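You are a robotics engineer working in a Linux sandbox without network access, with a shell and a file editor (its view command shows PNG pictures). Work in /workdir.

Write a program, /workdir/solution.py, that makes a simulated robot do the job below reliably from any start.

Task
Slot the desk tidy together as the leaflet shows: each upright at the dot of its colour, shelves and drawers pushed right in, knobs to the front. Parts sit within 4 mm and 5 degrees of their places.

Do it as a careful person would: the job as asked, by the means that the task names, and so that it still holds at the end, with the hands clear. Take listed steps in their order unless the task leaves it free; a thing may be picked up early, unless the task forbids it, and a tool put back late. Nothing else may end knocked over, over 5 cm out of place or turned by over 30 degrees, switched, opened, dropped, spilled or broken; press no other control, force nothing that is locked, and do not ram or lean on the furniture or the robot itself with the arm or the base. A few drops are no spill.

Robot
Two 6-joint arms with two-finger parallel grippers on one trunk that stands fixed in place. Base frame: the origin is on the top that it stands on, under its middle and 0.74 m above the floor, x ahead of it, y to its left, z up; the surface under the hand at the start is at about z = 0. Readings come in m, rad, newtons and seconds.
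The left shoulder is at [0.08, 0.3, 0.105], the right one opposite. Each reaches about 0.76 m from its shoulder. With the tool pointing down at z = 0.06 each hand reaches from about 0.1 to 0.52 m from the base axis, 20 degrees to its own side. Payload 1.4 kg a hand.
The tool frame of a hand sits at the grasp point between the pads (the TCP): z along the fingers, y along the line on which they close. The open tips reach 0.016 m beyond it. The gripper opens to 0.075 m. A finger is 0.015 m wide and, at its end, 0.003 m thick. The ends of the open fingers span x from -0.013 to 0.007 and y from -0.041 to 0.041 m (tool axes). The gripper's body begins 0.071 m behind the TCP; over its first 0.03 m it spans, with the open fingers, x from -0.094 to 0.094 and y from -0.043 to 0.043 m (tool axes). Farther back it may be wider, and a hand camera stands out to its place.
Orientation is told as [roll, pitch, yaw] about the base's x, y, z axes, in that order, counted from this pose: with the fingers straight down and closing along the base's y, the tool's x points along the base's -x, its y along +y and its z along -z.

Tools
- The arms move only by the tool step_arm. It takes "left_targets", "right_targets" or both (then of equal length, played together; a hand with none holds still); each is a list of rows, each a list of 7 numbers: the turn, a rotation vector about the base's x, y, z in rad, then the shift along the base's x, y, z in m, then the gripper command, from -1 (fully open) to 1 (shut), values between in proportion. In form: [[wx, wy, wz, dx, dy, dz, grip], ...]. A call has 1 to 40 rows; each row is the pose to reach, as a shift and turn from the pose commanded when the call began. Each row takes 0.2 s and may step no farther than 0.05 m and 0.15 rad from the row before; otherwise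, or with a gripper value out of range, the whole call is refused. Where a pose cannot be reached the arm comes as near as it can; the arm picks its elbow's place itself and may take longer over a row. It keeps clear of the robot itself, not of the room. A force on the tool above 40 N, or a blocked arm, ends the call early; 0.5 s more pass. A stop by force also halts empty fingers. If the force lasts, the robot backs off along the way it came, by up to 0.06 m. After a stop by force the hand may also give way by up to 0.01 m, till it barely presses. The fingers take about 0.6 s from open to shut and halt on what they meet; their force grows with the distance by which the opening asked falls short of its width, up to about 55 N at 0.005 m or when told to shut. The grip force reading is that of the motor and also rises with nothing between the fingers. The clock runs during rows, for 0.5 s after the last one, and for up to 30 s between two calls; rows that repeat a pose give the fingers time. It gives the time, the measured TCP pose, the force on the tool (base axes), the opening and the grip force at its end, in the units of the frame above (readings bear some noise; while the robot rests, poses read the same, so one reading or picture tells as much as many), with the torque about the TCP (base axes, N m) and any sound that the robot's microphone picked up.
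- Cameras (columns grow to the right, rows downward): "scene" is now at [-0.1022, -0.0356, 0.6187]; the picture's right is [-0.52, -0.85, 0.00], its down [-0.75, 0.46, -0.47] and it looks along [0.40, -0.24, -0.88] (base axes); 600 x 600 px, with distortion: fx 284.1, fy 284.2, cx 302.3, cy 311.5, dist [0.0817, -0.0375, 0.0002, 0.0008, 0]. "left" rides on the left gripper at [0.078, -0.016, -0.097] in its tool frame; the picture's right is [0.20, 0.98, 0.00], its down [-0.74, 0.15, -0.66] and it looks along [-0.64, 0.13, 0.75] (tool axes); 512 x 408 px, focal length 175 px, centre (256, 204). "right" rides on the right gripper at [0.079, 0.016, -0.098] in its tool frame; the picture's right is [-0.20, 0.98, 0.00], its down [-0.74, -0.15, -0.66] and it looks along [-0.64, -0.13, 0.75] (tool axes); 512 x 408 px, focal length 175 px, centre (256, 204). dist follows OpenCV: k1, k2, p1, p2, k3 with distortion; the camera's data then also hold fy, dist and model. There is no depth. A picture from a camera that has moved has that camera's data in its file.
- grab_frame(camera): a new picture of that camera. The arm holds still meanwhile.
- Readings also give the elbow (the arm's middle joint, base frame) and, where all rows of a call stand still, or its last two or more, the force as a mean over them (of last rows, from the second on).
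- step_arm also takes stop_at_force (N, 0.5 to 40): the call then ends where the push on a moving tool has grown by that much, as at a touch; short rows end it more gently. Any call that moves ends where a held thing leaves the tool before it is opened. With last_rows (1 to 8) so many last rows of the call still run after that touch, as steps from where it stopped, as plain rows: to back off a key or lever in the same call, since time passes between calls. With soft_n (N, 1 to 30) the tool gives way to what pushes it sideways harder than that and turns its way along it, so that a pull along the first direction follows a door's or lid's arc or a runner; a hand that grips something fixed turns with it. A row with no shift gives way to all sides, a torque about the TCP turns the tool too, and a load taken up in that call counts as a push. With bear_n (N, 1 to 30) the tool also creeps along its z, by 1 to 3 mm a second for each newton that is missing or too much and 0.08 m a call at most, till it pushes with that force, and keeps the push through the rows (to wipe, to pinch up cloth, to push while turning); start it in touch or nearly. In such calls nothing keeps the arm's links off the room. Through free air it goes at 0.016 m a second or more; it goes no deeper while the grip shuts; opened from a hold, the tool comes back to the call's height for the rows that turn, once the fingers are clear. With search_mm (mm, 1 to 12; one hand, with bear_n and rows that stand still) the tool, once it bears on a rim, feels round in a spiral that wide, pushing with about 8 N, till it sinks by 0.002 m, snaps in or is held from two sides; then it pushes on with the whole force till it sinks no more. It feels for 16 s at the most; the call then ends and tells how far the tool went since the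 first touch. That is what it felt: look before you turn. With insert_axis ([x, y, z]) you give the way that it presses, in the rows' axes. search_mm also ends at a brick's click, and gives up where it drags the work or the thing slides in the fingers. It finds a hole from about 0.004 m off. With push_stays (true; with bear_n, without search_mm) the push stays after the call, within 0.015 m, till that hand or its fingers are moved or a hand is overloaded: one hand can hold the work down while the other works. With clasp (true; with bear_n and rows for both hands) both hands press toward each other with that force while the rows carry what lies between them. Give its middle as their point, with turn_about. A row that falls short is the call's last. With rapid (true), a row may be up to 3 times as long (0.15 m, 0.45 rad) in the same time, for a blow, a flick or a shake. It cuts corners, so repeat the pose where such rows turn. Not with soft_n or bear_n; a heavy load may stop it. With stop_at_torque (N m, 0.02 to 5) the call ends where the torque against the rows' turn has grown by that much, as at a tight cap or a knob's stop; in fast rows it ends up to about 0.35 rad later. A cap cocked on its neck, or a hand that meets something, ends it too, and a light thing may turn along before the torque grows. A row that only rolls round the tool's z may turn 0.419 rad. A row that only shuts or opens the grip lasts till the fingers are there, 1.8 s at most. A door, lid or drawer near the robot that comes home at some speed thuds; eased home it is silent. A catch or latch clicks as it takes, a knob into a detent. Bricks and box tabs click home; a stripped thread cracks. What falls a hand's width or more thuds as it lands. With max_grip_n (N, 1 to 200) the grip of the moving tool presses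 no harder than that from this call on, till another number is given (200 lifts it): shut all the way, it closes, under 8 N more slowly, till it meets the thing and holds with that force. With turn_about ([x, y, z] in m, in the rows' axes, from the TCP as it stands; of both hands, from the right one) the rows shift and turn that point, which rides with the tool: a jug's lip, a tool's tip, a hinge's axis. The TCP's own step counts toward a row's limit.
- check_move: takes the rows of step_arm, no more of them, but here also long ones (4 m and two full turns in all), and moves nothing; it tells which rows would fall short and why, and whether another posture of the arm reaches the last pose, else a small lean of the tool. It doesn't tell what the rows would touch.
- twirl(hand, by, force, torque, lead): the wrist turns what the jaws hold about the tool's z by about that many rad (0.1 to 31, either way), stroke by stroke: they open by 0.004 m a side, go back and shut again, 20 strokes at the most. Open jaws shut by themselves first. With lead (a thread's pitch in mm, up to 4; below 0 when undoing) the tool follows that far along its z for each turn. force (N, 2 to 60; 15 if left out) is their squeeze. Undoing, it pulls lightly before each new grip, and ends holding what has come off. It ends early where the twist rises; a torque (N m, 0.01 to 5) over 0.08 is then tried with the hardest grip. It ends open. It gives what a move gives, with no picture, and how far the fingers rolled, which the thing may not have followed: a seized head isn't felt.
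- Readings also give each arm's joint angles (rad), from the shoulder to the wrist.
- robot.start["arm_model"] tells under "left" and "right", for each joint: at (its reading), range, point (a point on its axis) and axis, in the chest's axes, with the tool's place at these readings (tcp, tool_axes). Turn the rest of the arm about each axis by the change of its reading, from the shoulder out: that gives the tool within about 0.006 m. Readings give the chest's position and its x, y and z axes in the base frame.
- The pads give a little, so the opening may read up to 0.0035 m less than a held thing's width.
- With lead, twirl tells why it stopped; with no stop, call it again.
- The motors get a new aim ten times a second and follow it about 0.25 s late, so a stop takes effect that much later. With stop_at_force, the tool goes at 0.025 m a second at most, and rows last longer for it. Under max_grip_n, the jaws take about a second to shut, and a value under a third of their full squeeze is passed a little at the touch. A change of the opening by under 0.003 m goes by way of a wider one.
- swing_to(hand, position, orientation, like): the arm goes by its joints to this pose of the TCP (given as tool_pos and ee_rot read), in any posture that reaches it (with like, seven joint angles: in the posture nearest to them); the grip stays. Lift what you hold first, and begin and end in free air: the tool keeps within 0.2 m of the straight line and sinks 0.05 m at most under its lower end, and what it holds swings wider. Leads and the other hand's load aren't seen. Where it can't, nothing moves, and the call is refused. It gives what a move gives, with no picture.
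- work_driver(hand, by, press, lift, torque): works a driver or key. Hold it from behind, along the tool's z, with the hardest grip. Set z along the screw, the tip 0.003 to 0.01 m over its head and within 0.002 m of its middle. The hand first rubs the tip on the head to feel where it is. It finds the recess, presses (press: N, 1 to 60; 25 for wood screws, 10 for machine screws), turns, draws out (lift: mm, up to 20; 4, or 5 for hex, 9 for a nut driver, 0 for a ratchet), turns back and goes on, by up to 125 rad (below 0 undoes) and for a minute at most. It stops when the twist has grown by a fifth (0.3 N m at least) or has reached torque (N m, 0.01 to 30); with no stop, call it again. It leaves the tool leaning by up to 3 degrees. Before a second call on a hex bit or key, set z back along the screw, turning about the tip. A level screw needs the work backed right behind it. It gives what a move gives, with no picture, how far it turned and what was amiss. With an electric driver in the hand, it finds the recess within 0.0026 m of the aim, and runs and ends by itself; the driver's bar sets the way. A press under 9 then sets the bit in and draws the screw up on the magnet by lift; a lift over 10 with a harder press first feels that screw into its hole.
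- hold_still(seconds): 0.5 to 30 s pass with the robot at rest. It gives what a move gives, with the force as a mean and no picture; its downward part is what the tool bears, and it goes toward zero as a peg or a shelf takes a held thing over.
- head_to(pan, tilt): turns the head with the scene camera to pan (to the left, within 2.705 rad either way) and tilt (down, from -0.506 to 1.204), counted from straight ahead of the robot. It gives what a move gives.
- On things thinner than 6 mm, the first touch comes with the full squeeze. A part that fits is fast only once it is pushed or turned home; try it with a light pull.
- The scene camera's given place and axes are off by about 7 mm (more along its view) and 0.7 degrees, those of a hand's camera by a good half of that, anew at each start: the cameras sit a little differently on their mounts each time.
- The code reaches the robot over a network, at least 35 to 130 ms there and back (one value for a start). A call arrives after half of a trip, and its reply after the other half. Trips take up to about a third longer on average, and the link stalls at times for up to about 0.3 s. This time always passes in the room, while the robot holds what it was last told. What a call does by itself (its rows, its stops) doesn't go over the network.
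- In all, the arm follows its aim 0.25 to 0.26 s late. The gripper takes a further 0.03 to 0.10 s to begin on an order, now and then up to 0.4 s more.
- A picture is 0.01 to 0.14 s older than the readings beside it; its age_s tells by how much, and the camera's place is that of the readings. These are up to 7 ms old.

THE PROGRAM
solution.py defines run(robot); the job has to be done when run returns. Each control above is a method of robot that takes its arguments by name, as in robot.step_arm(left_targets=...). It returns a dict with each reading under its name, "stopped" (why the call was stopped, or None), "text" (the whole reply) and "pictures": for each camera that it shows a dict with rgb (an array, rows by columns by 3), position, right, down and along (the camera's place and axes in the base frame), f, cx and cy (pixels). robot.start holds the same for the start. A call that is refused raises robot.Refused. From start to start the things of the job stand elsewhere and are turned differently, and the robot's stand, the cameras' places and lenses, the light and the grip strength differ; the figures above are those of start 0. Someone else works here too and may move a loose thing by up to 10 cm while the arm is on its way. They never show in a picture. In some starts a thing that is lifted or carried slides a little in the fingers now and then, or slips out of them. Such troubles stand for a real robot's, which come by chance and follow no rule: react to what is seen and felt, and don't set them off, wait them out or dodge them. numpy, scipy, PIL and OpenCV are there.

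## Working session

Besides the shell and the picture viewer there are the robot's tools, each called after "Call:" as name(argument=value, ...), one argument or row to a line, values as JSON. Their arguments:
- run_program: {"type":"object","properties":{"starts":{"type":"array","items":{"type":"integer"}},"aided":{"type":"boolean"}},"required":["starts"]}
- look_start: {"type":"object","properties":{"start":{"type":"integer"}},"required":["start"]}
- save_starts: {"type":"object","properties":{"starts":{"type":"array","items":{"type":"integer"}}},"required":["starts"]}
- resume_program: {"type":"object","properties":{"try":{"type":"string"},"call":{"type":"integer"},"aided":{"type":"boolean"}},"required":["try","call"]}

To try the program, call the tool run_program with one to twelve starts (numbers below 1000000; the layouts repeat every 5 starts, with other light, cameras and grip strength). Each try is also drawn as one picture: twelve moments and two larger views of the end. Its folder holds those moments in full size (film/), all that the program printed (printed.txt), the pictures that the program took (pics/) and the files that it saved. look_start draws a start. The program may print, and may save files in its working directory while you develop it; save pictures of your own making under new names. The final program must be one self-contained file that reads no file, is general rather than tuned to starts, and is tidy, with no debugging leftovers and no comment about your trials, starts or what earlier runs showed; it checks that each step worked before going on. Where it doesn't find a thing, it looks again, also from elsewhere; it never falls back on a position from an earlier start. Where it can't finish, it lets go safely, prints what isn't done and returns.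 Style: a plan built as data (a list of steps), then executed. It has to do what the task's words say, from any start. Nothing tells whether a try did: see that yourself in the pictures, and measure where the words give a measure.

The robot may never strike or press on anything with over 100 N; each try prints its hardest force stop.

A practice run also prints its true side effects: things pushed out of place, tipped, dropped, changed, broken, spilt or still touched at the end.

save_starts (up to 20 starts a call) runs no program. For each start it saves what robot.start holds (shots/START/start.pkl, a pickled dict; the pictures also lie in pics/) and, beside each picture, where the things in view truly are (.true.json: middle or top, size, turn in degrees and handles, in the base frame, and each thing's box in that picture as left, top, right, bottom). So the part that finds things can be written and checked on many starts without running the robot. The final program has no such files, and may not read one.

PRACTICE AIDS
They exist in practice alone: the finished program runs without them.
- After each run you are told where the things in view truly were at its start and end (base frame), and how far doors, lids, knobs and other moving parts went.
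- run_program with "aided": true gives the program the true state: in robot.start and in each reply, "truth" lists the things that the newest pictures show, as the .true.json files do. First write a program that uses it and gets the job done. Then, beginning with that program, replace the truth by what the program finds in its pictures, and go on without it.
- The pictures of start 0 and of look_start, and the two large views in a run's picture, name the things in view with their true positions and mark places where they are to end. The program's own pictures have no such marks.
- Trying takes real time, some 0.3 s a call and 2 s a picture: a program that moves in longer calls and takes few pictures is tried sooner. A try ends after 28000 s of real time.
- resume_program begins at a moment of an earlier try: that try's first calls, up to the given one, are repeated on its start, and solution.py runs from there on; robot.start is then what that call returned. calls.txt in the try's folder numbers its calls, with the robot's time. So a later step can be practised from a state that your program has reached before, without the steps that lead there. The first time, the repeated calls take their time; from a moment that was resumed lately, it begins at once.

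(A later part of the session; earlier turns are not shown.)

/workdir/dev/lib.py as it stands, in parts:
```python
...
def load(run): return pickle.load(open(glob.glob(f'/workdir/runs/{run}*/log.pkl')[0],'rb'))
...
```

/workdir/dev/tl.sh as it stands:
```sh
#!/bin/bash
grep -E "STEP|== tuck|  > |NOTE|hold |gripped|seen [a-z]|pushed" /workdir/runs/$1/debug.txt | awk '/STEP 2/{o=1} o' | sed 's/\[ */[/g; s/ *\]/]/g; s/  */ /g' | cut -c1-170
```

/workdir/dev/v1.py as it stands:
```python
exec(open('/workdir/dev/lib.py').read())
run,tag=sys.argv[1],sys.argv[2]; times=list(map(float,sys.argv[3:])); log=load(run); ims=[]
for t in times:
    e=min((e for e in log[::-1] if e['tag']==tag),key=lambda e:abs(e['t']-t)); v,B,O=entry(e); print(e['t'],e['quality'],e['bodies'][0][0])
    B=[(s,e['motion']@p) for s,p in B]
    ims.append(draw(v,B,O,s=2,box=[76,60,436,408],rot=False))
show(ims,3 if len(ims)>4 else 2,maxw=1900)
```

View /workdir/start0/pics/000_scene.png

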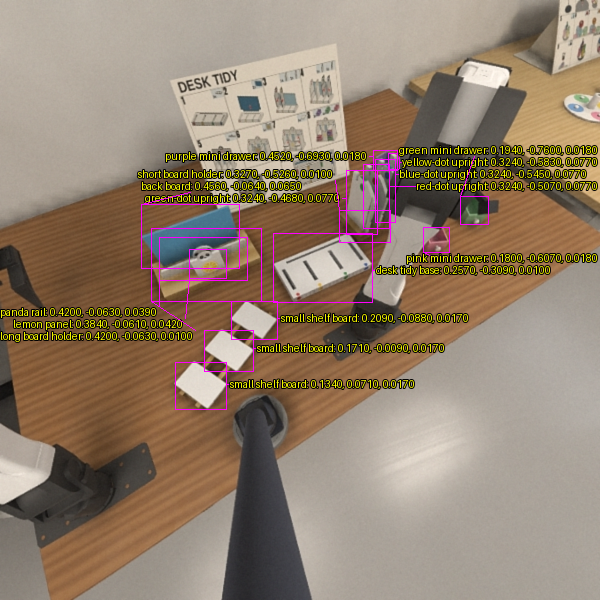

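```bash
cd /workdir && dev/tl.sh 015_start0 | head -150
```

```text
 141.4 STEP 2 stand the back board in the base 
 141.4 hold stand the back board in the base back board right 5 14 0.16
 163.7 gripped back board [-1.6 -0.55 -0.22 -0.07 0.16 0.05] 0.0055
 166.8 == tuck back board 0 [1 1 1]
 180.1 > hover [-2.6 -3.54 -6.35 1.58 6.01 0.37] F [-1.6 1.5 2.6] seen [-2.47 -2.79 -6.74 1.41 6.12 0.21]
 182.2 > touch [-3.35 -2.7 -0.55 1.42 6.18 0.66] F [1.1 0.2 -3.7] seen [-2.8 -3.22 -0.96 1.6 6.1 0.58]
 184.8 > slide [3.79 -3.4 0.06 1.56 5.28 0.77] F [-4.1 0.2 0.8] seen [0.34 -0.2 -3.09 0.04 6.45 0.44]
 186.8 > untilt [2.2 -3.92 2.88 1.95 1.3 0.71] F [1. -0.2 -2.5] seen [1.62 -6.45 4.31 2.82 1.48 0.7]
 189.0 > sweep [2.96 -1.35 3.77 2.03 0.77 0.29] F [-0.3 -1.5 -2.6] seen [1.45 -6.35 5.53 3.26 0.9 0.57]
 192.3 > level [1.56 -2.48 10.86 -0.06 0.12 0.61] F [-1.1 -0.1 2.4] seen 
 194.3 > work in [0.66 -1. 11.91 -0.44 0.56 0.34] F [2.7 1.6 -6.4] seen 
 197.7 > work in [0.77 -0.61 14.31 -0. -0.34 0.31] F [-1.9 -0.6 -3.7] seen 
 202.3 seen back board [-0. 0.07 -1.57 -0.08 0.07 0.04]
 207.4 STEP 3 stand the red upright at its dot 
 207.4 hold stand the red upright at its dot red upright right 3 14 0.14
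 226.8 gripped red upright [0.04 1.57 0.28 0.05 0.03 -0.3] 0.0083
 230.0 == tuck red upright 0 [1 1 1]
 252.0 > hover [-3.05 -2.72 -6.32 3.2 6.01 0.2] F [-1.3 0.5 -0.2] seen [-2.74 -2.15 -6.39 4.04 6.23 0.69]
 254.2 > touch [-0.93 -3.63 1.47 3.2 5.79 -0.42] F [0.7 1.8 -1.5] seen [-1.05 -2.3 1.22 4.29 6.1 0.43]
 256.9 > slide [5.9 -3.48 0.58 3.14 5.29 -0.01] F [-2.9 2.6 -0.8] seen [0.16 -2.25 1.15 4.3 6.27 0.62]
 258.9 > untilt [4.68 -2.4 6.15 3.02 1.06 -0.24] F [1.7 -0.5 2.9] seen [-0.98 -0.68 6.16 3.38 2.11 0.94]
 261.2 > sweep [3.39 -1.16 7.48 3.15 1.11 -0.28] F [-1.1 -0.3 -3.2] seen [-1.09 -0.21 7.5 3.08 2.03 0.83]
 264.7 > level [-0.34 -0.63 4.73 1.8 0.56 0.56] F [-2.1 4.1 -5.] seen 
 267.3 > work in [-0.4 -1.02 4.42 1.83 0.65 0.55] F [2. 5.8 -8.5] seen 
 270.8 > work in [-0.2 -2.71 2.92 1.75 0.98 0.64] F [-1.3 4.4 -11.3] seen 
 274.2 > work in [-0.16 -2.67 2.39 1.41 1.17 0.75] F [-0.7 4.6 -11.9] seen 
 277.7 > work in [-0.14 -2.44 2.14 1.25 1.25 0.88] F [-0.6 4.9 -12.9] seen 
 280.8 == tuck red upright 1 [-1 1 1]
 293.8 > hover [-3.21 -2.34 -5.67 3.04 6.05 -0.1] F [1.2 0.4 0.7] seen [-3.37 -1.21 -5.93 3.05 6.13 -0.28]
 296.1 > touch [-1.35 0.37 -0.38 2.39 5.58 0.21] F [1.9 -0.5 -1.3] seen [0.4 9.52 -0.35 -0.91 4.83 0.63]
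 298.7 > slide [2.66 0.9 0.74 2.37 5.39 0.54] F [-5. 0.5 -0.5] seen [2.61 9.39 0.49 -0.85 4.93 1.08]
 300.8 > untilt [1.44 -0.25 1.03 2.45 1.56 0.1] F [1.3 1.6 -4.7] seen [0.73 1.87 0.97 2.08 1.6 -0.04]
 303.0 > sweep [2.01 1.98 5.39 2.3 1.2 0.39] F [2.3 -3. -1.5] seen [0.3 -0.27 5.15 2.55 1.52 0.48]
 306.5 > level [0.67 1.3 11.47 -0.85 0.39 0.56] F [-2.5 -0.6 0.4] seen 
 308.5 > work in [0.27 0.1 13.99 -0.46 0.49 0.33] F [1.7 0.8 -7.4] seen 
 313.7 seen red upright [-0.01 0.05 -1.43 -0.18 0.06 0.02]
 320.8 STEP 4 stand the yellow upright at its dot 
 320.8 hold stand the yellow upright at its dot yellow upright right 3 14 0.16
 337.7 gripped yellow upright [-1. 0.2 0.65 -0.19 -0.17 0.09] 0.0083
 340.9 == tuck yellow upright 0 [1 1 1]
 365.9 > hover [-1.04 -2.63 -5.41 3.35 5.38 0.09] F [0.8 1.3 -1.] seen [-1.91 2.63 -5.42 2.58 5.64 0.92]
 368.2 > touch [-1.92 -3.29 -0.62 3.36 6. 0.46] F [-1.6 3. -1.2] seen [-2.19 -0.84 -1.18 4.25 6.06 1.46]
 370.9 > slide [4.32 -4.66 1.41 3.36 5.53 0.22] F [-3.6 2.7 -1.2] seen [-0.84 1.3 1.62 2.99 5.97 0.68]
 373.0 > untilt [3.2 -2.67 4.71 2.76 1.11 -0.27] F [2. -0.1 0.6] seen [-0.85 1.61 4.29 2.89 1.69 0.08]
 375.3 > sweep [3.58 -2.11 5.75 3.28 1.1 -0.11] F [-1.6 0.8 -4.1] seen [-0.89 1.64 4.9 3.35 1.66 0.03]
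 378.8 > level [-0.64 1.5 2.49 1.65 0.52 0.35] F [-1.1 3.7 -7.6] seen 
 381.9 == tuck yellow upright 1 [-1 1 1]
 391.8 > hover [-3.3 -2.27 -6.28 3. 5.92 0.15] F [-2.3 1. 2.2] seen [-2.02 2.93 -6.11 1.89 5.57 -0.19]
 394.1 > touch [-3.56 -1.65 0.35 2.9 6.12 -0.07] F [0.3 1.3 -3.5] seen [-3.07 1.24 -0.18 2.98 5.9 -0.55]
 396.9 > slide [2.7 -1.2 0.89 2.88 5.8 0.15] F [-4.9 1.7 -0.4] seen [1.54 3.73 0.75 1.22 5.74 -0.27]
 399.0 > untilt [1. -2.28 3.22 3.17 1.65 0.12] F [1.7 4.9 -2.2] seen [0.73 1.79 2.93 2.83 1.72 -0.49]
 401.3 > sweep [2.08 -0.19 4.6 3.08 1.08 0.23] F [-0.1 0.4 -3.] seen [0.31 -1.82 3.48 4.48 1.45 -0.33]
 404.8 > level [0.71 2.78 1.49 0.23 -0.2 -0.47] F [-2.1 3.4 -4.5] seen 
 407.7 == tuck yellow upright 2 [1 1 1]
 418.5 > hover [-3.44 -3.07 -5.95 3.3 5.95 -0.07] F [2.1 0.8 2.2] seen [-2.78 3.53 -5.64 3.43 6.3 1.68]
 420.8 > touch [-1.24 -3.25 2.63 3.12 5.58 -0.07] F [-0.9 2.1 -1.8] seen [-1.3 4.09 2.17 3.32 6.2 1.93]
 423.5 > slide [3.83 -3.75 3.14 3.13 5.67 0.01] F [-4. 2.2 -0.6] seen [-0.56 0.11 3.88 4.35 6.38 0.91]
 425.6 > untilt [2.55 -2.47 5.02 2.96 1.5 -0.1] F [1.5 0.3 -1.] seen [-0.92 3.16 4.79 3.71 2.33 1.07]
 427.9 > sweep [3.49 -1.97 6.98 3.26 1.48 -0.47] F [-0.4 -0.4 -4.4] seen [-1.02 2.42 6.94 4.6 2.58 0.63]
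 431.4 > level [-0.86 2.76 6.14 2.53 0.75 0.29] F [-2.3 3. -5.5] seen 
 433.8 > work in [-0.8 2.1 5.76 2.13 0.56 0.13] F [0.5 6.5 -11.9] seen 
 437.3 > work in [-0.38 1.29 6.19 2.2 0.81 0.26] F [-0.4 5. -11.] seen 
 440.8 > work in [-0.86 2.64 3.44 0.34 1.46 0.39] F [-0.5 6.7 -14.] seen 
 444.4 > work in [-0.22 1.53 5.92 2. 1.34 0.47] F [-0.9 5.2 -14.5] seen 
 447.6 == tuck yellow upright 3 [-1 1 1]
 456.6 > hover [-2.37 -1.74 -6.31 2.86 5.95 -0.] F [2.6 1.3 -2.5] seen [-2.19 3.63 -6.21 1.35 5.75 -0.19]
 458.9 > touch [-2.71 -1.15 0.79 2.8 5.83 -0.01] F [1.2 0.5 -0.5] seen [-0.07 17.22 2.05 -3.96 4.42 0.55]
 461.6 > slide [2.76 0.27 2.23 2.62 5.73 0.17] F [-3.8 0.8 0.6] seen [0.81 -2.39 1.28 4.42 5.92 -0.39]
 463.7 > untilt [0.78 -0.91 6.55 3.03 1.36 0.42] F [2. 3.7 -3.] seen [0.64 0.21 7.08 3.66 1.32 -0.19]
 465.9 > sweep [2.18 1.14 6.93 2.93 0.99 0.37] F [1. 0.3 -3.6] seen [1.05 1.44 6.24 3.02 0.98 0.14]
 469.5 > level [0.71 0.79 3.45 1.44 -0.27 -0.29] F [-2.7 2. -3.7] seen 
 472.6 == tuck yellow upright 4 [1 1 1]
 482.4 > hover [-2.71 -1.12 -5.38 2.75 5.88 0.12] F [-0.1 1.8 3.4] seen [-2. 2.53 -4.29 3.24 5.92 1.62]
 484.7 > touch [-2.61 -0.8 -2.58 2.84 6.44 0.17] F [-0.8 2.1 -1.2] seen [-1.94 1.43 -2.84 3.9 6.49 1.8]
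 487.4 > slide [9.61 -1.07 0.73 3.19 4.72 0.71] F [-3.6 2.5 -0.9] seen [8.71 4.38 0.61 2.87 5.44 2.44]
 489.5 > untilt [10.07 -0.68 1.25 3.04 0.1 0.36] F [2. 2.1 -0.6] seen [10.39 2.5 0.47 3.81 0.52 2.15]
 491.8 > sweep [10.19 1.23 1.69 3.22 0.18 0.18] F [0.3 -0.3 -3.] seen [10.35 1.19 1.16 4.71 0.69 1.67]
 495.3 > level [10.61 4.35 0.09 1. -1.04 2.45] F [-2.1 3.4 -4.4] seen 
 498.2 == tuck yellow upright 5 [-1 1 1]
 509.5 > hover [-2.55 -2.18 -5.32 3.1 5.93 -0.12] F [0.6 0.8 -0.5] seen [-3.34 3.87 -5.83 1.9 5.61 -1.25]
 511.8 > touch [-4.51 -1.88 1.97 3. 6.3 -0.05] F [0.3 2.7 -2.] seen [-5.68 0.64 1.73 3.75 6.12 -1.53]
 514.5 > slide [5.34 -0.98 1.99 2.93 5.33 0.59] F [-5.7 0.6 1.9] seen [2.02 1.72 2.11 3.05 5.44 -0.71]
 516.6 > untilt [3.98 -2.55 2.26 3.39 1.07 -0.17] F [2.4 4.8 -2.5] seen [1.81 0.71 2.12 3.87 1.15 -1.79]
 518.9 > sweep [3.89 0.93 4.26 3. 0.65 0.46] F [0.8 -0.8 -0.5] seen [0.97 0.98 4.29 4.11 0.78 -0.82]
 522.5 > level [0.85 2.97 5.78 0.82 -0.57 -0.31] F [-3.4 1.2 -0.2] seen 
 525.2 > work in [0.76 2.73 6.03 0.43 -0.17 -0.3] F [0.9 8. -11.6] seen 
 528.7 > work in [0.76 2.81 16.19 -0.29 0.21 0.24] F [-1.5 -0. -1.8] seen 
 534.0 seen yellow upright [0.12 -0.03 -1.48 -0.47 -0.01 0.15]
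 540.1 STEP 5 stand the green upright at its dot 
 540.1 hold stand the green upright at its dot green upright right 2 14 0.23
 558.9 gripped green upright [0.28 2.08 -0.83 -0.34 -0.13 0.22] 0.0085
 562.0 == tuck green upright 0 [1 1 1]
 584.6 > hover [-4.91 -3.59 -7.82 3.23 6.59 0.11] F [-1.4 0.8 2.1] seen [-5.67 -2.81 -7.5 3.63 6.7 0.08]
 587.0 > touch [-0.48 0.04 1.86 2.67 5.7 0.13] F [0.7 -0.2 -1.] seen [-1.07 -0.53 1.76 2.78 5.79 0.12]
 589.8 > slide [3.25 -0.65 3.97 2.79 5.25 0.3] F [-3.7 -0.3 -3.2] seen [0.59 -0.44 3.7 2.82 5.62 0.31]
 592.0 > untilt [2.33 0.33 9.66 2.13 0.66 0.4] F [1.3 0.2 1.5] seen [0.37 1.2 9.13 1.74 1.06 0.15]
 594.3 > sweep [3.05 1.8 10.55 2.3 0.64 0.45] F [-2.6 -3.5 -1.7] seen [0.28 0.99 9.85 2.2 1.06 0.09]
 597.9 > level [0.77 -1.04 14.73 0.2 -1.31 0.35] F [-3.1 -1.6 -0.7] seen 
 599.8 > work in [0.48 -1.29 15.16 0.11 -0.45 0.45] F [-1.9 0.4 -2.9] seen 
 605.3 seen green upright [0. 0.05 -1.89 -0.46 0.26 0.03]
 610.5 STEP 6 stand the blue upright at its dot 
 610.5 hold stand the blue upright at its dot blue upright right 0 14 0.17
 628.1 gripped blue upright [-0.95 0.96 -4.55 0.74 -0.53 -0.12] 0.0085
 631.3 == tuck blue upright 0 [1 1 1]
 647.5 > hover [-3.1 -2.77 -5.67 3.23 6.07 0.13] F [-1.8 -0.9 -0.9] seen [-3.93 -2.4 -5.73 3.07 6.12 0.1]
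 649.9 > touch [0.1 -1.51 0.9 2.99 5.68 -0.3] F [-1.9 -0.4 -3.7] seen [-2.62 1.1 4.42 0.74 6.44 0.44]
 652.7 > slide [2.07 -1.73 1.44 2.82 5.47 -0.53] F [-1.9 -0.1 -5.5] seen [-2.21 -0.04 4.45 1.71 6.49 -0.15]
 654.9 > untilt [0.87 -1.17 0.6 2.88 1.67 -0.06] F [1.8 1.4 -1.6] seen [-2.02 0.97 3.95 0.55 2.71 0.38]
 657.2 > sweep [2.13 1.41 0.93 2.74 1.27 0.04] F [0.2 -1.5 -7.4] seen [-1.61 1.02 3.99 0.79 2.33 0.46]
 660.8 > level [-1.22 1.15 1.65 -1.5 1.11 0.73] F [-1.5 0.1 -8.9] seen 
 663.7 == tuck blue upright 1 [-1 1 1]
 674.2 > hover [-4.39 -2.44 -6.92 3.03 6.26 0.07] F [-1.6 1.1 2.7] seen [-2.31 -0.9 -7.07 2.79 6.06 -0.14]
 676.5 > touch [-1.86 -5.1 3.46 3.32 5.99 0.13] F [1.6 -0.7 -0.6] seen [0.77 -3.31 3.08 3.08 5.64 -0.12]
 679.2 > slide [19.36 -8.09 2.99 3.61 2.82 0.88] F [-2. 1.3 1.8] seen [19.78 -8.05 2.69 3.87 2.79 1.14]
 681.4 > untilt [16.43 -7.51 3.61 3.9 -1.19 0.23] F [2.6 -0.8 -3.4] seen [18.18 -6.14 3.14 3.83 -1.4 0.22]
 683.8 > sweep [16.27 -2.43 3.48 3.39 -1.35 0.61] F [1.6 -2.7 -3.3] seen [17.22 -3.6 3.56 3.5 -1.56 0.81]
 687.4 > level [15.72 -0.06 1.81 -0.12 -3.55 0.19] F [-0.7 1.3 -1.9] seen 
 690.4 == tuck blue upright 2 [1 1 1]
 697.6 > hover [-3.38 -1.89 -6.11 2.79 6.02 -0.31] F [0.4 1.4 3.4] seen [-4.18 -1.93 -6.21 2.9 6.11 -0.15]
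 700.0 > touch [1.13 -1.83 4.11 2.71 5.1 0.11] F [-0.6 -0.6 -0.2] seen [-1.68 0.13 3.04 1.95 5.7 0.47]
 702.8 > slide [18.74 3.47 5.06 2.31 2.83 0.26] F [-1.3 0.3 -1.1] seen [15.87 5.71 3.96 1.51 3.3 0.56]
 705.0 > untilt [19.25 3.43 4.94 2.38 -1.32 0.32] F [2.4 -0.1 -1.6] seen [17.03 5.53 3.63 1.42 -0.78 0.49]
 707.3 > sweep [18.52 5.61 5.15 2.25 -1.5 0.56] F [0.4 -2.7 -9.] seen [16.75 5.7 3.64 1.58 -1.18 0.7]
 711.0 > level [16.23 5.59 1.76 -0.63 -2.51 0.49] F [0.1 0.1 -9.5] seen 
 715.7 == tuck blue upright 3 [-1 1 1]
 723.8 > hover [-2.37 -2.39 -5.78 3. 6.08 0.15] F [-0.1 1.2 -0.4] seen [-0.28 -1.07 -5.87 2.91 5.7 0.05]
 726.2 > touch [-3.89 -1.5 2.69 2.76 6.34 0.1] F [0.5 0. -0.1] seen [-1.62 -0.1 2.52 2.59 6.04 -0.12]
 729.0 > slide [17.49 -6.11 1.5 3.34 3.06 0.89] F [-2.3 0.5 3.3] seen [17.54 -6.28 1.51 3.49 3.14 1.21]
 731.1 > untilt [12.71 -4.94 3.5 3.05 -0.4 0.05] F [2.2 0.3 -1.6] seen [14.28 -3.35 3.27 2.83 -0.71 -0.1]
 733.5 > sweep [11.24 3.23 3.47 2.31 -0.69 0.28] F [1.2 -2.6 -3.] seen [12.62 2.66 3.32 2.32 -1.18 0.18]
 737.0 > level [12.66 3.21 1.74 -0.45 -2.87 -0.1] F [-1.4 1.9 -2.5] seen 
 740.1 == tuck blue upright 4 [1 1 1]
 747.2 > hover [-3.81 -1.97 -7.26 3.36 6.1 0.39] F [-0.8 -1.7 -0.2] seen [-3.97 -2.04 -7.37 3.23 6.21 0.02]
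 749.7 > touch [-0.32 0.02 3.95 2.56 5.65 -0.12] F [-1.5 0.5 -1.7] seen [-2.84 1.92 3.54 1.86 6.23 0.3]
 752.4 > slide [15.49 1.9 4.85 2.44 3.48 0.01] F [-2.5 -1.1 -1.1] seen [12.57 4.04 4.13 1.68 4.03 0.39]
 754.6 > untilt [14.63 2.82 4.75 2.09 -0.55 -0.1] F [1.9 1. -2.6] seen [12.66 4.38 3.7 1.36 -0.01 0.]
 757.0 > sweep [14.03 5. 5.01 2.19 -0.62 0.29] F [1.4 -3.8 -10.2] seen [12.52 4.48 3.77 1.67 -0.27 0.35]
 760.6 > level [12.49 4.69 2.02 -0.6 -1.81 0.45] F [-0.8 0.4 -10.1] seen 
 763.8 == tuck blue upright 5 [-1 1 1]
 770.0 > hover [-2.84 -1.83 -5.94 2.8 6.13 0.02] F [-0. 0.3 -0.7] seen [-1.7 -1.54 -6.16 2.9 5.92 -0.08]
 772.4 > touch [-3.38 -2.37 2.76 2.81 6.24 -0.07] F [1.1 -0.3 -0.9] seen [-1.4 -1.37 2.08 2.71 6.01 -0.17]
 775.2 > slide [19.76 -6.77 1.46 3.62 2.81 0.63] F [-1.7 1.1 2.6] seen [19.66 -6.72 1.35 4.22 2.93 0.82]
 777.4 > untilt [16.01 -6.43 3.54 3.62 -0.89 -0.] F [1.9 -0.7 -1.9] seen [17.36 -4.37 3.4 3.34 -1.07 0.01]
 779.8 > sweep [15.93 -1.91 3.91 3.51 -1.27 0.08] F [1.5 -3.1 -3.9] seen [17.12 -2.15 3.44 3.41 -1.69 -0.07]
 783.4 > level [16.68 -1.25 2.45 0.51 -3.17 0.06] F [-0.4 2. -3.] seen 
 786.6 == tuck blue upright 6 [1 1 1]
 793.7 > hover [-3.99 -1.74 -5.49 2.94 6.17 0.35] F [-0.9 -0.1 -0.1] seen [-4.09 -1.63 -5.63 2.81 6.2 -0.06]
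 796.1 > touch [0.74 -2.07 2.98 3.01 5.37 -0.1] F [-1.2 -0.6 -0.9] seen [-1.39 0.31 2.35 2.14 5.76 -0.04]
 799.0 > slide [19.22 2.56 5.02 2.29 2.75 0.26] F [-1.7 -1.2 -0.1] seen [16.72 5.92 3.92 1.18 3.2 0.43]
 801.2 > untilt [20.53 2.39 5.04 2.32 -1.7 0.26] F [3.3 0.2 -0.1] seen [18.6 5.03 3.77 1.15 -1.23 0.31]
```

View /workdir/runs/015_start0/film.png

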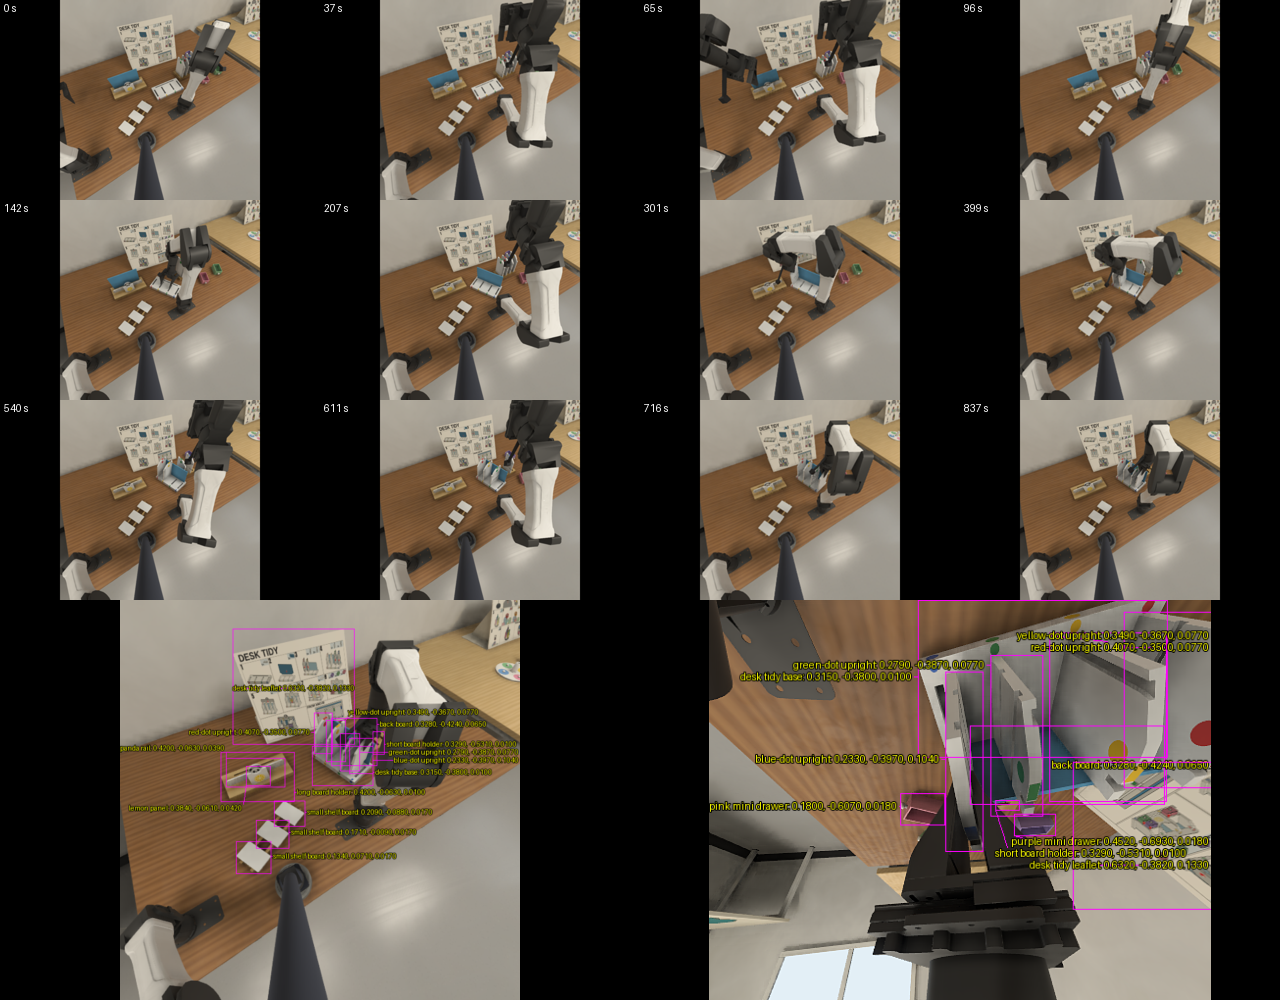

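```bash
cd /workdir && python3 dev/v1.py 015_start0 refit 340.9 365.9 458.9 631.3 647.5 676.5; grep -E "refit" runs/015_start0/debug.txt | awk '$1>330 && $1<380' | cut -c1-150; python3 -c "
import json;d=json.load(open('shots/3/pics/'+sorted(__import__('os').listdir('shots/3/pics'))[0])) if 0 else None"; ls shots/3 shots/3/pics; cat shots/3/pics/*scene*.true.json | head -c 1500
```

```text
340.9 0.7420939276420233 yellow upright
365.9 0.6020765615846734 yellow upright
458.9 0.6736480696481734 yellow upright
631.3 0.666533164537825 blue upright
647.5 0.5441101288350632 blue upright
676.5 0.5683350228276522 blue upright
 331.9   refit yellow upright 0.71 278 [-0.11 -0.06 -0.11 -0.23  0.05  0.04]
 331.9   refit yellow upright 0.71 273 [-0.13 -0.08 -0.27 -0.32  0.06  0.06]
 340.9   refit yellow upright 0.74 207 [-1.46  0.04  0.36 -0.3  -0.4   0.27]
 353.6   refit yellow upright 0.64 208 [ 0.07  0.04  0.13  0.16 -0.1  -0.02]
 353.6   refit yellow upright 0.63 208 [ 0.1   0.04  0.07  0.16 -0.13 -0.02]
 357.4   refit yellow upright 0.57 208 [ 1.13  0.01  0.22 -0.09  2.18  0.39]
 357.4   refit yellow upright 0.57 210 [ 0.79 -0.11  1.26 -0.18  2.64  0.41]
 361.6   refit yellow upright 0.58 209 [-0.26 -0.09  0.12 -0.02 -0.04  0.09]
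 361.6   refit yellow upright 0.59 209 [-0.44 -0.11  0.62 -0.05  0.15  0.05]
 365.9   refit yellow upright 0.6 210 [ 0.27 -0.03  0.36 -0.05  0.72  0.11]
 365.9   refit yellow upright 0.6 209 [-0.13 -0.12  1.44 -0.14  1.21  0.09]
 368.2   refit yellow upright 0.58 206 [-0.69 -0.05  0.04  0.06 -0.91 -0.12]
 368.2   refit yellow upright 0.58 206 [-0.66 -0.04 -0.07  0.06 -0.97 -0.13]
 370.9   refit yellow upright 0.58 207 [-0.1  -0.03  0.21 -0.03 -0.01  0.06]
 370.9   refit yellow upright 0.61 206 [-0.47  0.03 -1.43  0.1  -2.06 -0.  ]
 373.0   refit yellow upright 0.62 181 [-0.14 -0.03  0.08 -0.05 -0.06  0.11]
 373.0   refit yellow upright 0.59 191 [ 0.5  -0.07  2.25  0.09 -3.18 -0.36]
 375.3   refit yellow upright 0.63 183 [-0.14 -0.01 -0.01 -0.05 -0.03  0.12]
 375.3   refit yellow upright 0.64 191 [ 0.14 -0.06  1.62  0.05 -2.7  -0.3 ]
 378.8   refit yellow upright 0.67 181 [-0.16 -0.01  0.07  0.25 -0.28  0.2 ]
 378.8   refit yellow upright 0.65 191 [ 0.07 -0.05  1.62  0.32 -2.77 -0.18]
shots/3:
pics
start.pkl

shots/3/pics:
000_left.json
000_left.png
000_left.true.json
000_right.json
000_right.png
000_right.true.json
000_scene.json
000_scene.png
000_scene.true.json
{"time_s": 0.0, "things": [{"name": "desk tidy base", "centre": [0.247, 0.114, 0.01], "size": [0.222, 0.116, 0.02], "yaw": -91.0, "tilt": 0, "foot_top_z": [0.0, 0.02], "box": [215, 291, 314, 344]}, {"name": "red-dot upright", "centre": [0.227, -0.102, 0.077], "size": [0.009, 0.09, 0.143], "yaw": -73.0, "tilt": 0, "foot_top_z": [0.006, 0.148], "box": [351, 281, 374, 347]}, {"name": "yellow-dot upright", "centre": [0.249, -0.175, 0.077], "size": [0.009, 0.09, 0.143], "yaw": -73.0, "tilt": 0, "foot_top_z": [0.006, 0.148], "box": [386, 274, 410, 341]}, {"name": "green-dot upright", "centre": [0.216, -0.065, 0.077],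 "size": [0.009, 0.09, 0.143], "yaw": -73.0, "tilt": 0, "foot_top_z": [0.006, 0.148], "box": [334, 284, 355, 349]}, {"name": "blue-dot upright", "centre": [0.238, -0.138, 0.077], "size": [0.009, 0.09, 0.143], "yaw": -73.0, "tilt": 0, "foot_top_z": [0.006, 0.148], "box": [369, 278, 392, 343]}, {"name": "back board", "centre": [0.457, 0.387, 0.065], "size": [0.202, 0.006, 0.118], "yaw": -90.0, "tilt": 0, "foot_top_z": [0.006, 0.124], "box": [139, 209, 216, 246]}, {"name": "panda rail", "centre": [0.421, 0.387, 0.039], "size": [0.222, 0.006, 0.067], "yaw": -90.0, "tilt": 0, "foot_top_z": [0.005, 0.072], "box": [137, 237, 217, 257]}, {"name": "lemon panel", "centre": [0.385, 0.387, 0.042], "size": [0.07, 0.006, 0.074], "yaw": -90.0, "tilt": 0, "foot_top_z": [0.005, 0.079], "box": [148, 244, 185, 265]}, {"name": "small shelf board", "centre": [0.203, 0.491, 0.017], "size": [
```

View /workdir/v/a.png

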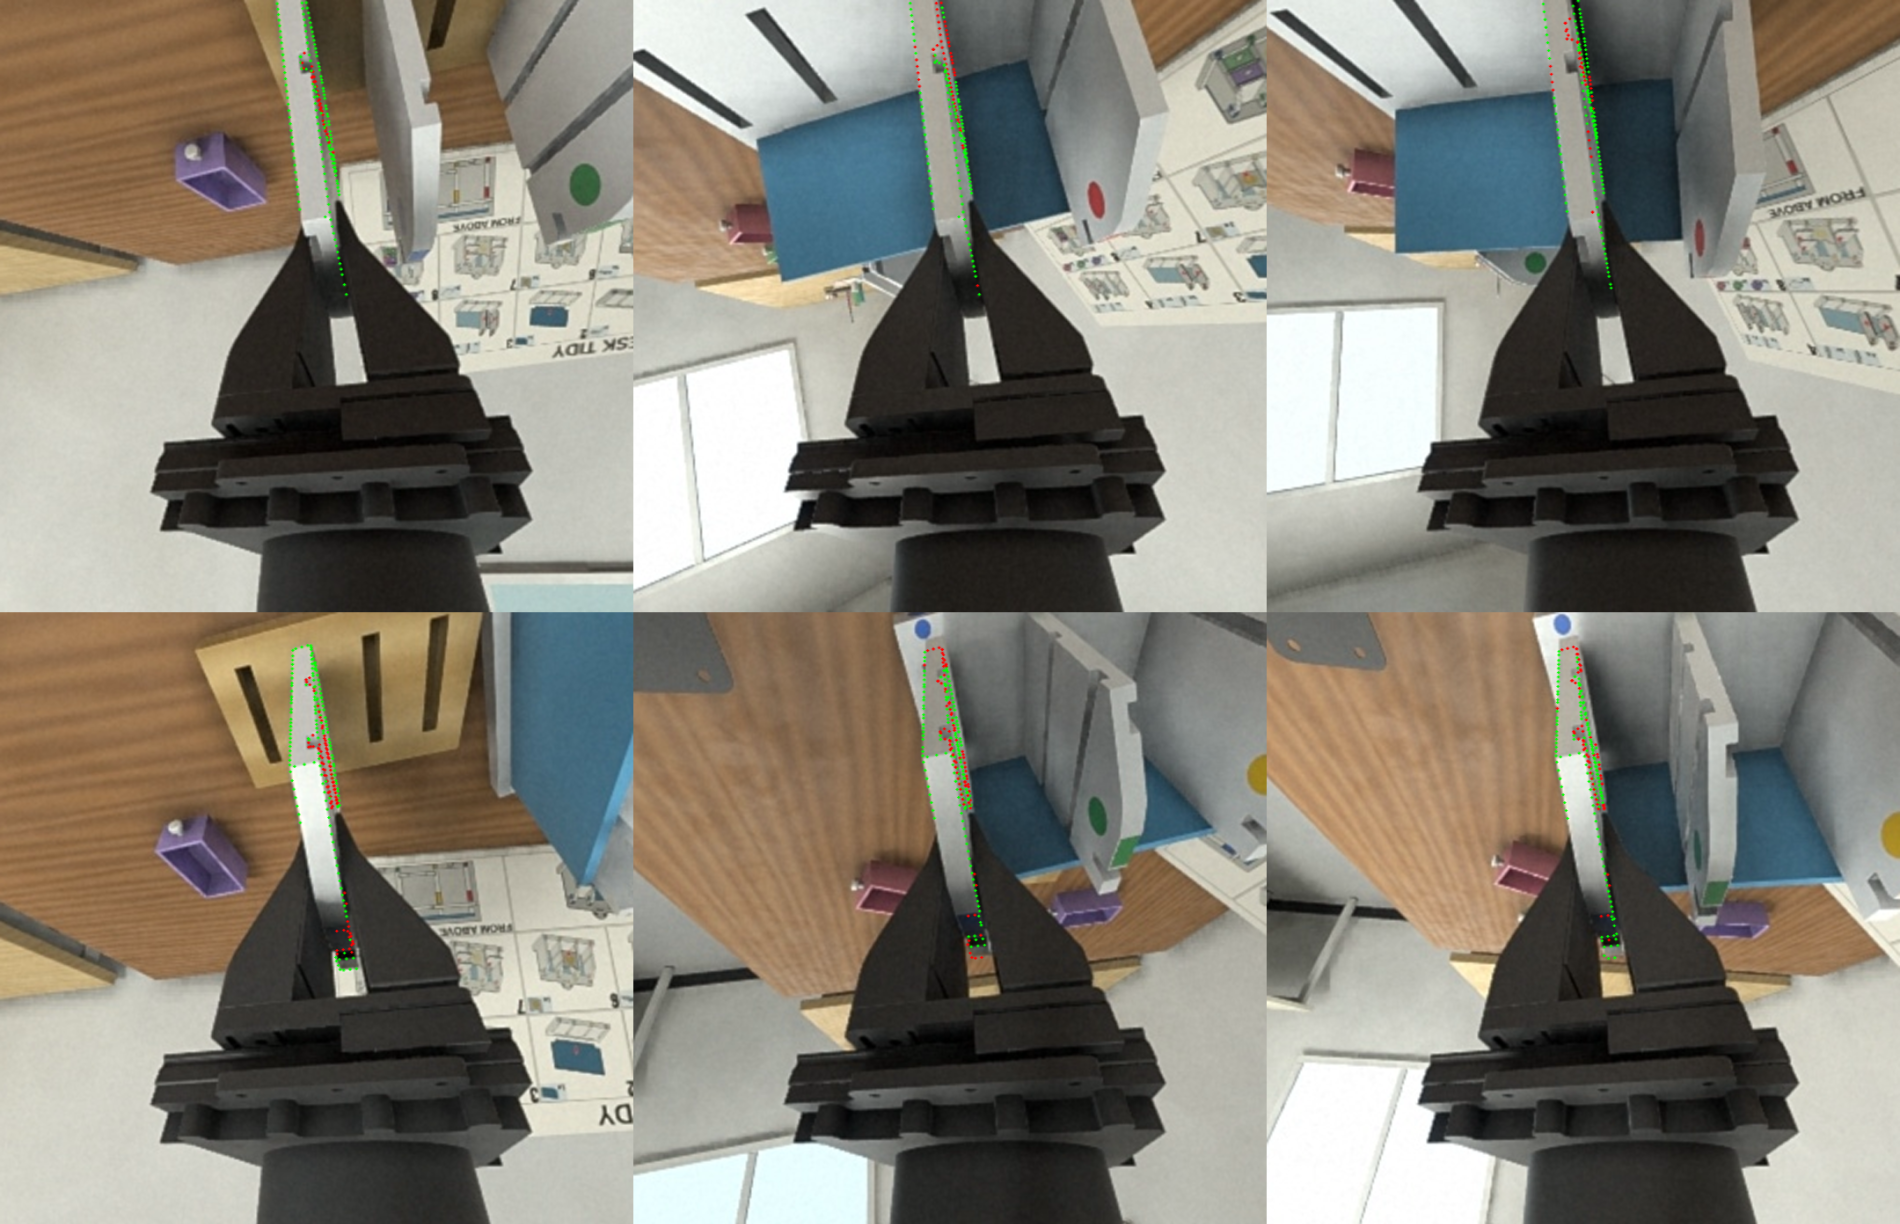

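```bash
cd /workdir && ls runs/015_start0/pics | head -12; ls runs/015_start0/pics | wc -l; f=$(ls runs/015_start0/pics/*right*.json | sed -n 60p); echo $f; cat $f | head -c 900; echo; ls runs/015_start0; head -c 600 runs/015_start0/calls.txt; python3 -c "import mujoco" 2>&1; python3 -c "import pybullet" 2>&1; python3 -c "import numba" 2>&1; which gcc g++ cc
```

```text
000_left.json
000_left.png
000_right.json
000_right.png
000_scene.json
000_scene.png
009_scene.json
009_scene.png
012_scene.json
012_scene.png
016_scene.json
016_scene.png
416
runs/015_start0/pics/238_right.json
{"position": [0.2494, -0.171, 0.1515], "right": [0.917, 0.2982, 0.2649], "down": [-0.2094, -0.2055, 0.956], "along": [0.3395, -0.9321, -0.1259], "f": 174.9, "cx": 256.0, "cy": 204.0, "age_s": 0.024}
calls.txt
debug.txt
film
film.png
log.pkl
pics
printed.txt
solution.py
state0.pkl
state1.pkl
state2.pkl
state3.pkl
state4.pkl
state5.pkl
state6.pkl
trace.pkl
1 2.4 s step_arm
2 3.7 s step_arm
3 5.8 s step_arm
4 7.4 s step_arm
5 13.3 s step_arm
6 18.0 s step_arm
7 18.1 s grab_frame
8 28.7 s step_arm
9 28.7 s grab_frame
10 37.0 s step_arm
11 41.9 s step_arm
12 42.0 s grab_frame
13 48.6 s step_arm
14 50.1 s head_to
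15 50.2 s grab_frame
16 52.8 s head_to
17 52.8 s grab_frame
18 54.9 s head_to
19 55.0 s grab_frame
20 57.6 s step_arm
21 65.4 s step_arm
22 65.5 s grab_frame
23 72.3 s step_arm
24 72.3 s grab_frame
25 79.2 s step_arm
26 79.2 s grab_frame
27 86.0 s step_arm
28 89.4 s step_arm
29 89.5 s grab_frame
30 96.4 s step_arm
31 96.5 s grab_frame
32 10Traceback (most recent call last):
  File "<string>", line 1, in <module>
    import pybullet
ModuleNotFoundError: No module named 'pybullet'
Traceback (most recent call last):
  File "<string>", line 1, in <module>
    import numba
ModuleNotFoundError: No module named 'numba'which: no gcc in (/usr/local/sbin:/usr/local/bin:/usr/sbin:/usr/bin:/sbin:/bin)
which: no g++ in (/usr/local/sbin:/usr/local/bin:/usr/sbin:/usr/bin:/sbin:/bin)
which: no cc in (/usr/local/sbin:/usr/local/bin:/usr/sbin:/usr/bin:/sbin:/bin)
```

```bash
cd /workdir && python3 -c "
import mujoco; print(mujoco.__version__)
m=mujoco.MjModel.from_xml_string('<mujoco><worldbody><geom type=\"plane\" size=\"1 1 .1\"/><body pos=\"0 0 .1\"><freejoint/><geom type=\"box\" size=\".02 .02 .02\"/></body></worldbody></mujoco>')
d=mujoco.MjData(m)
import time;t=time.time();mujoco.mj_step(m,d,5000);print(d.qpos,time.time()-t)"
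```

```text
3.10.0
[5.22359078e-19 6.03941762e-19 1.98922446e-02 1.00000000e+00
 5.86864577e-18 1.66571695e-18 5.98212459e-19] 0.0246732234954834
```

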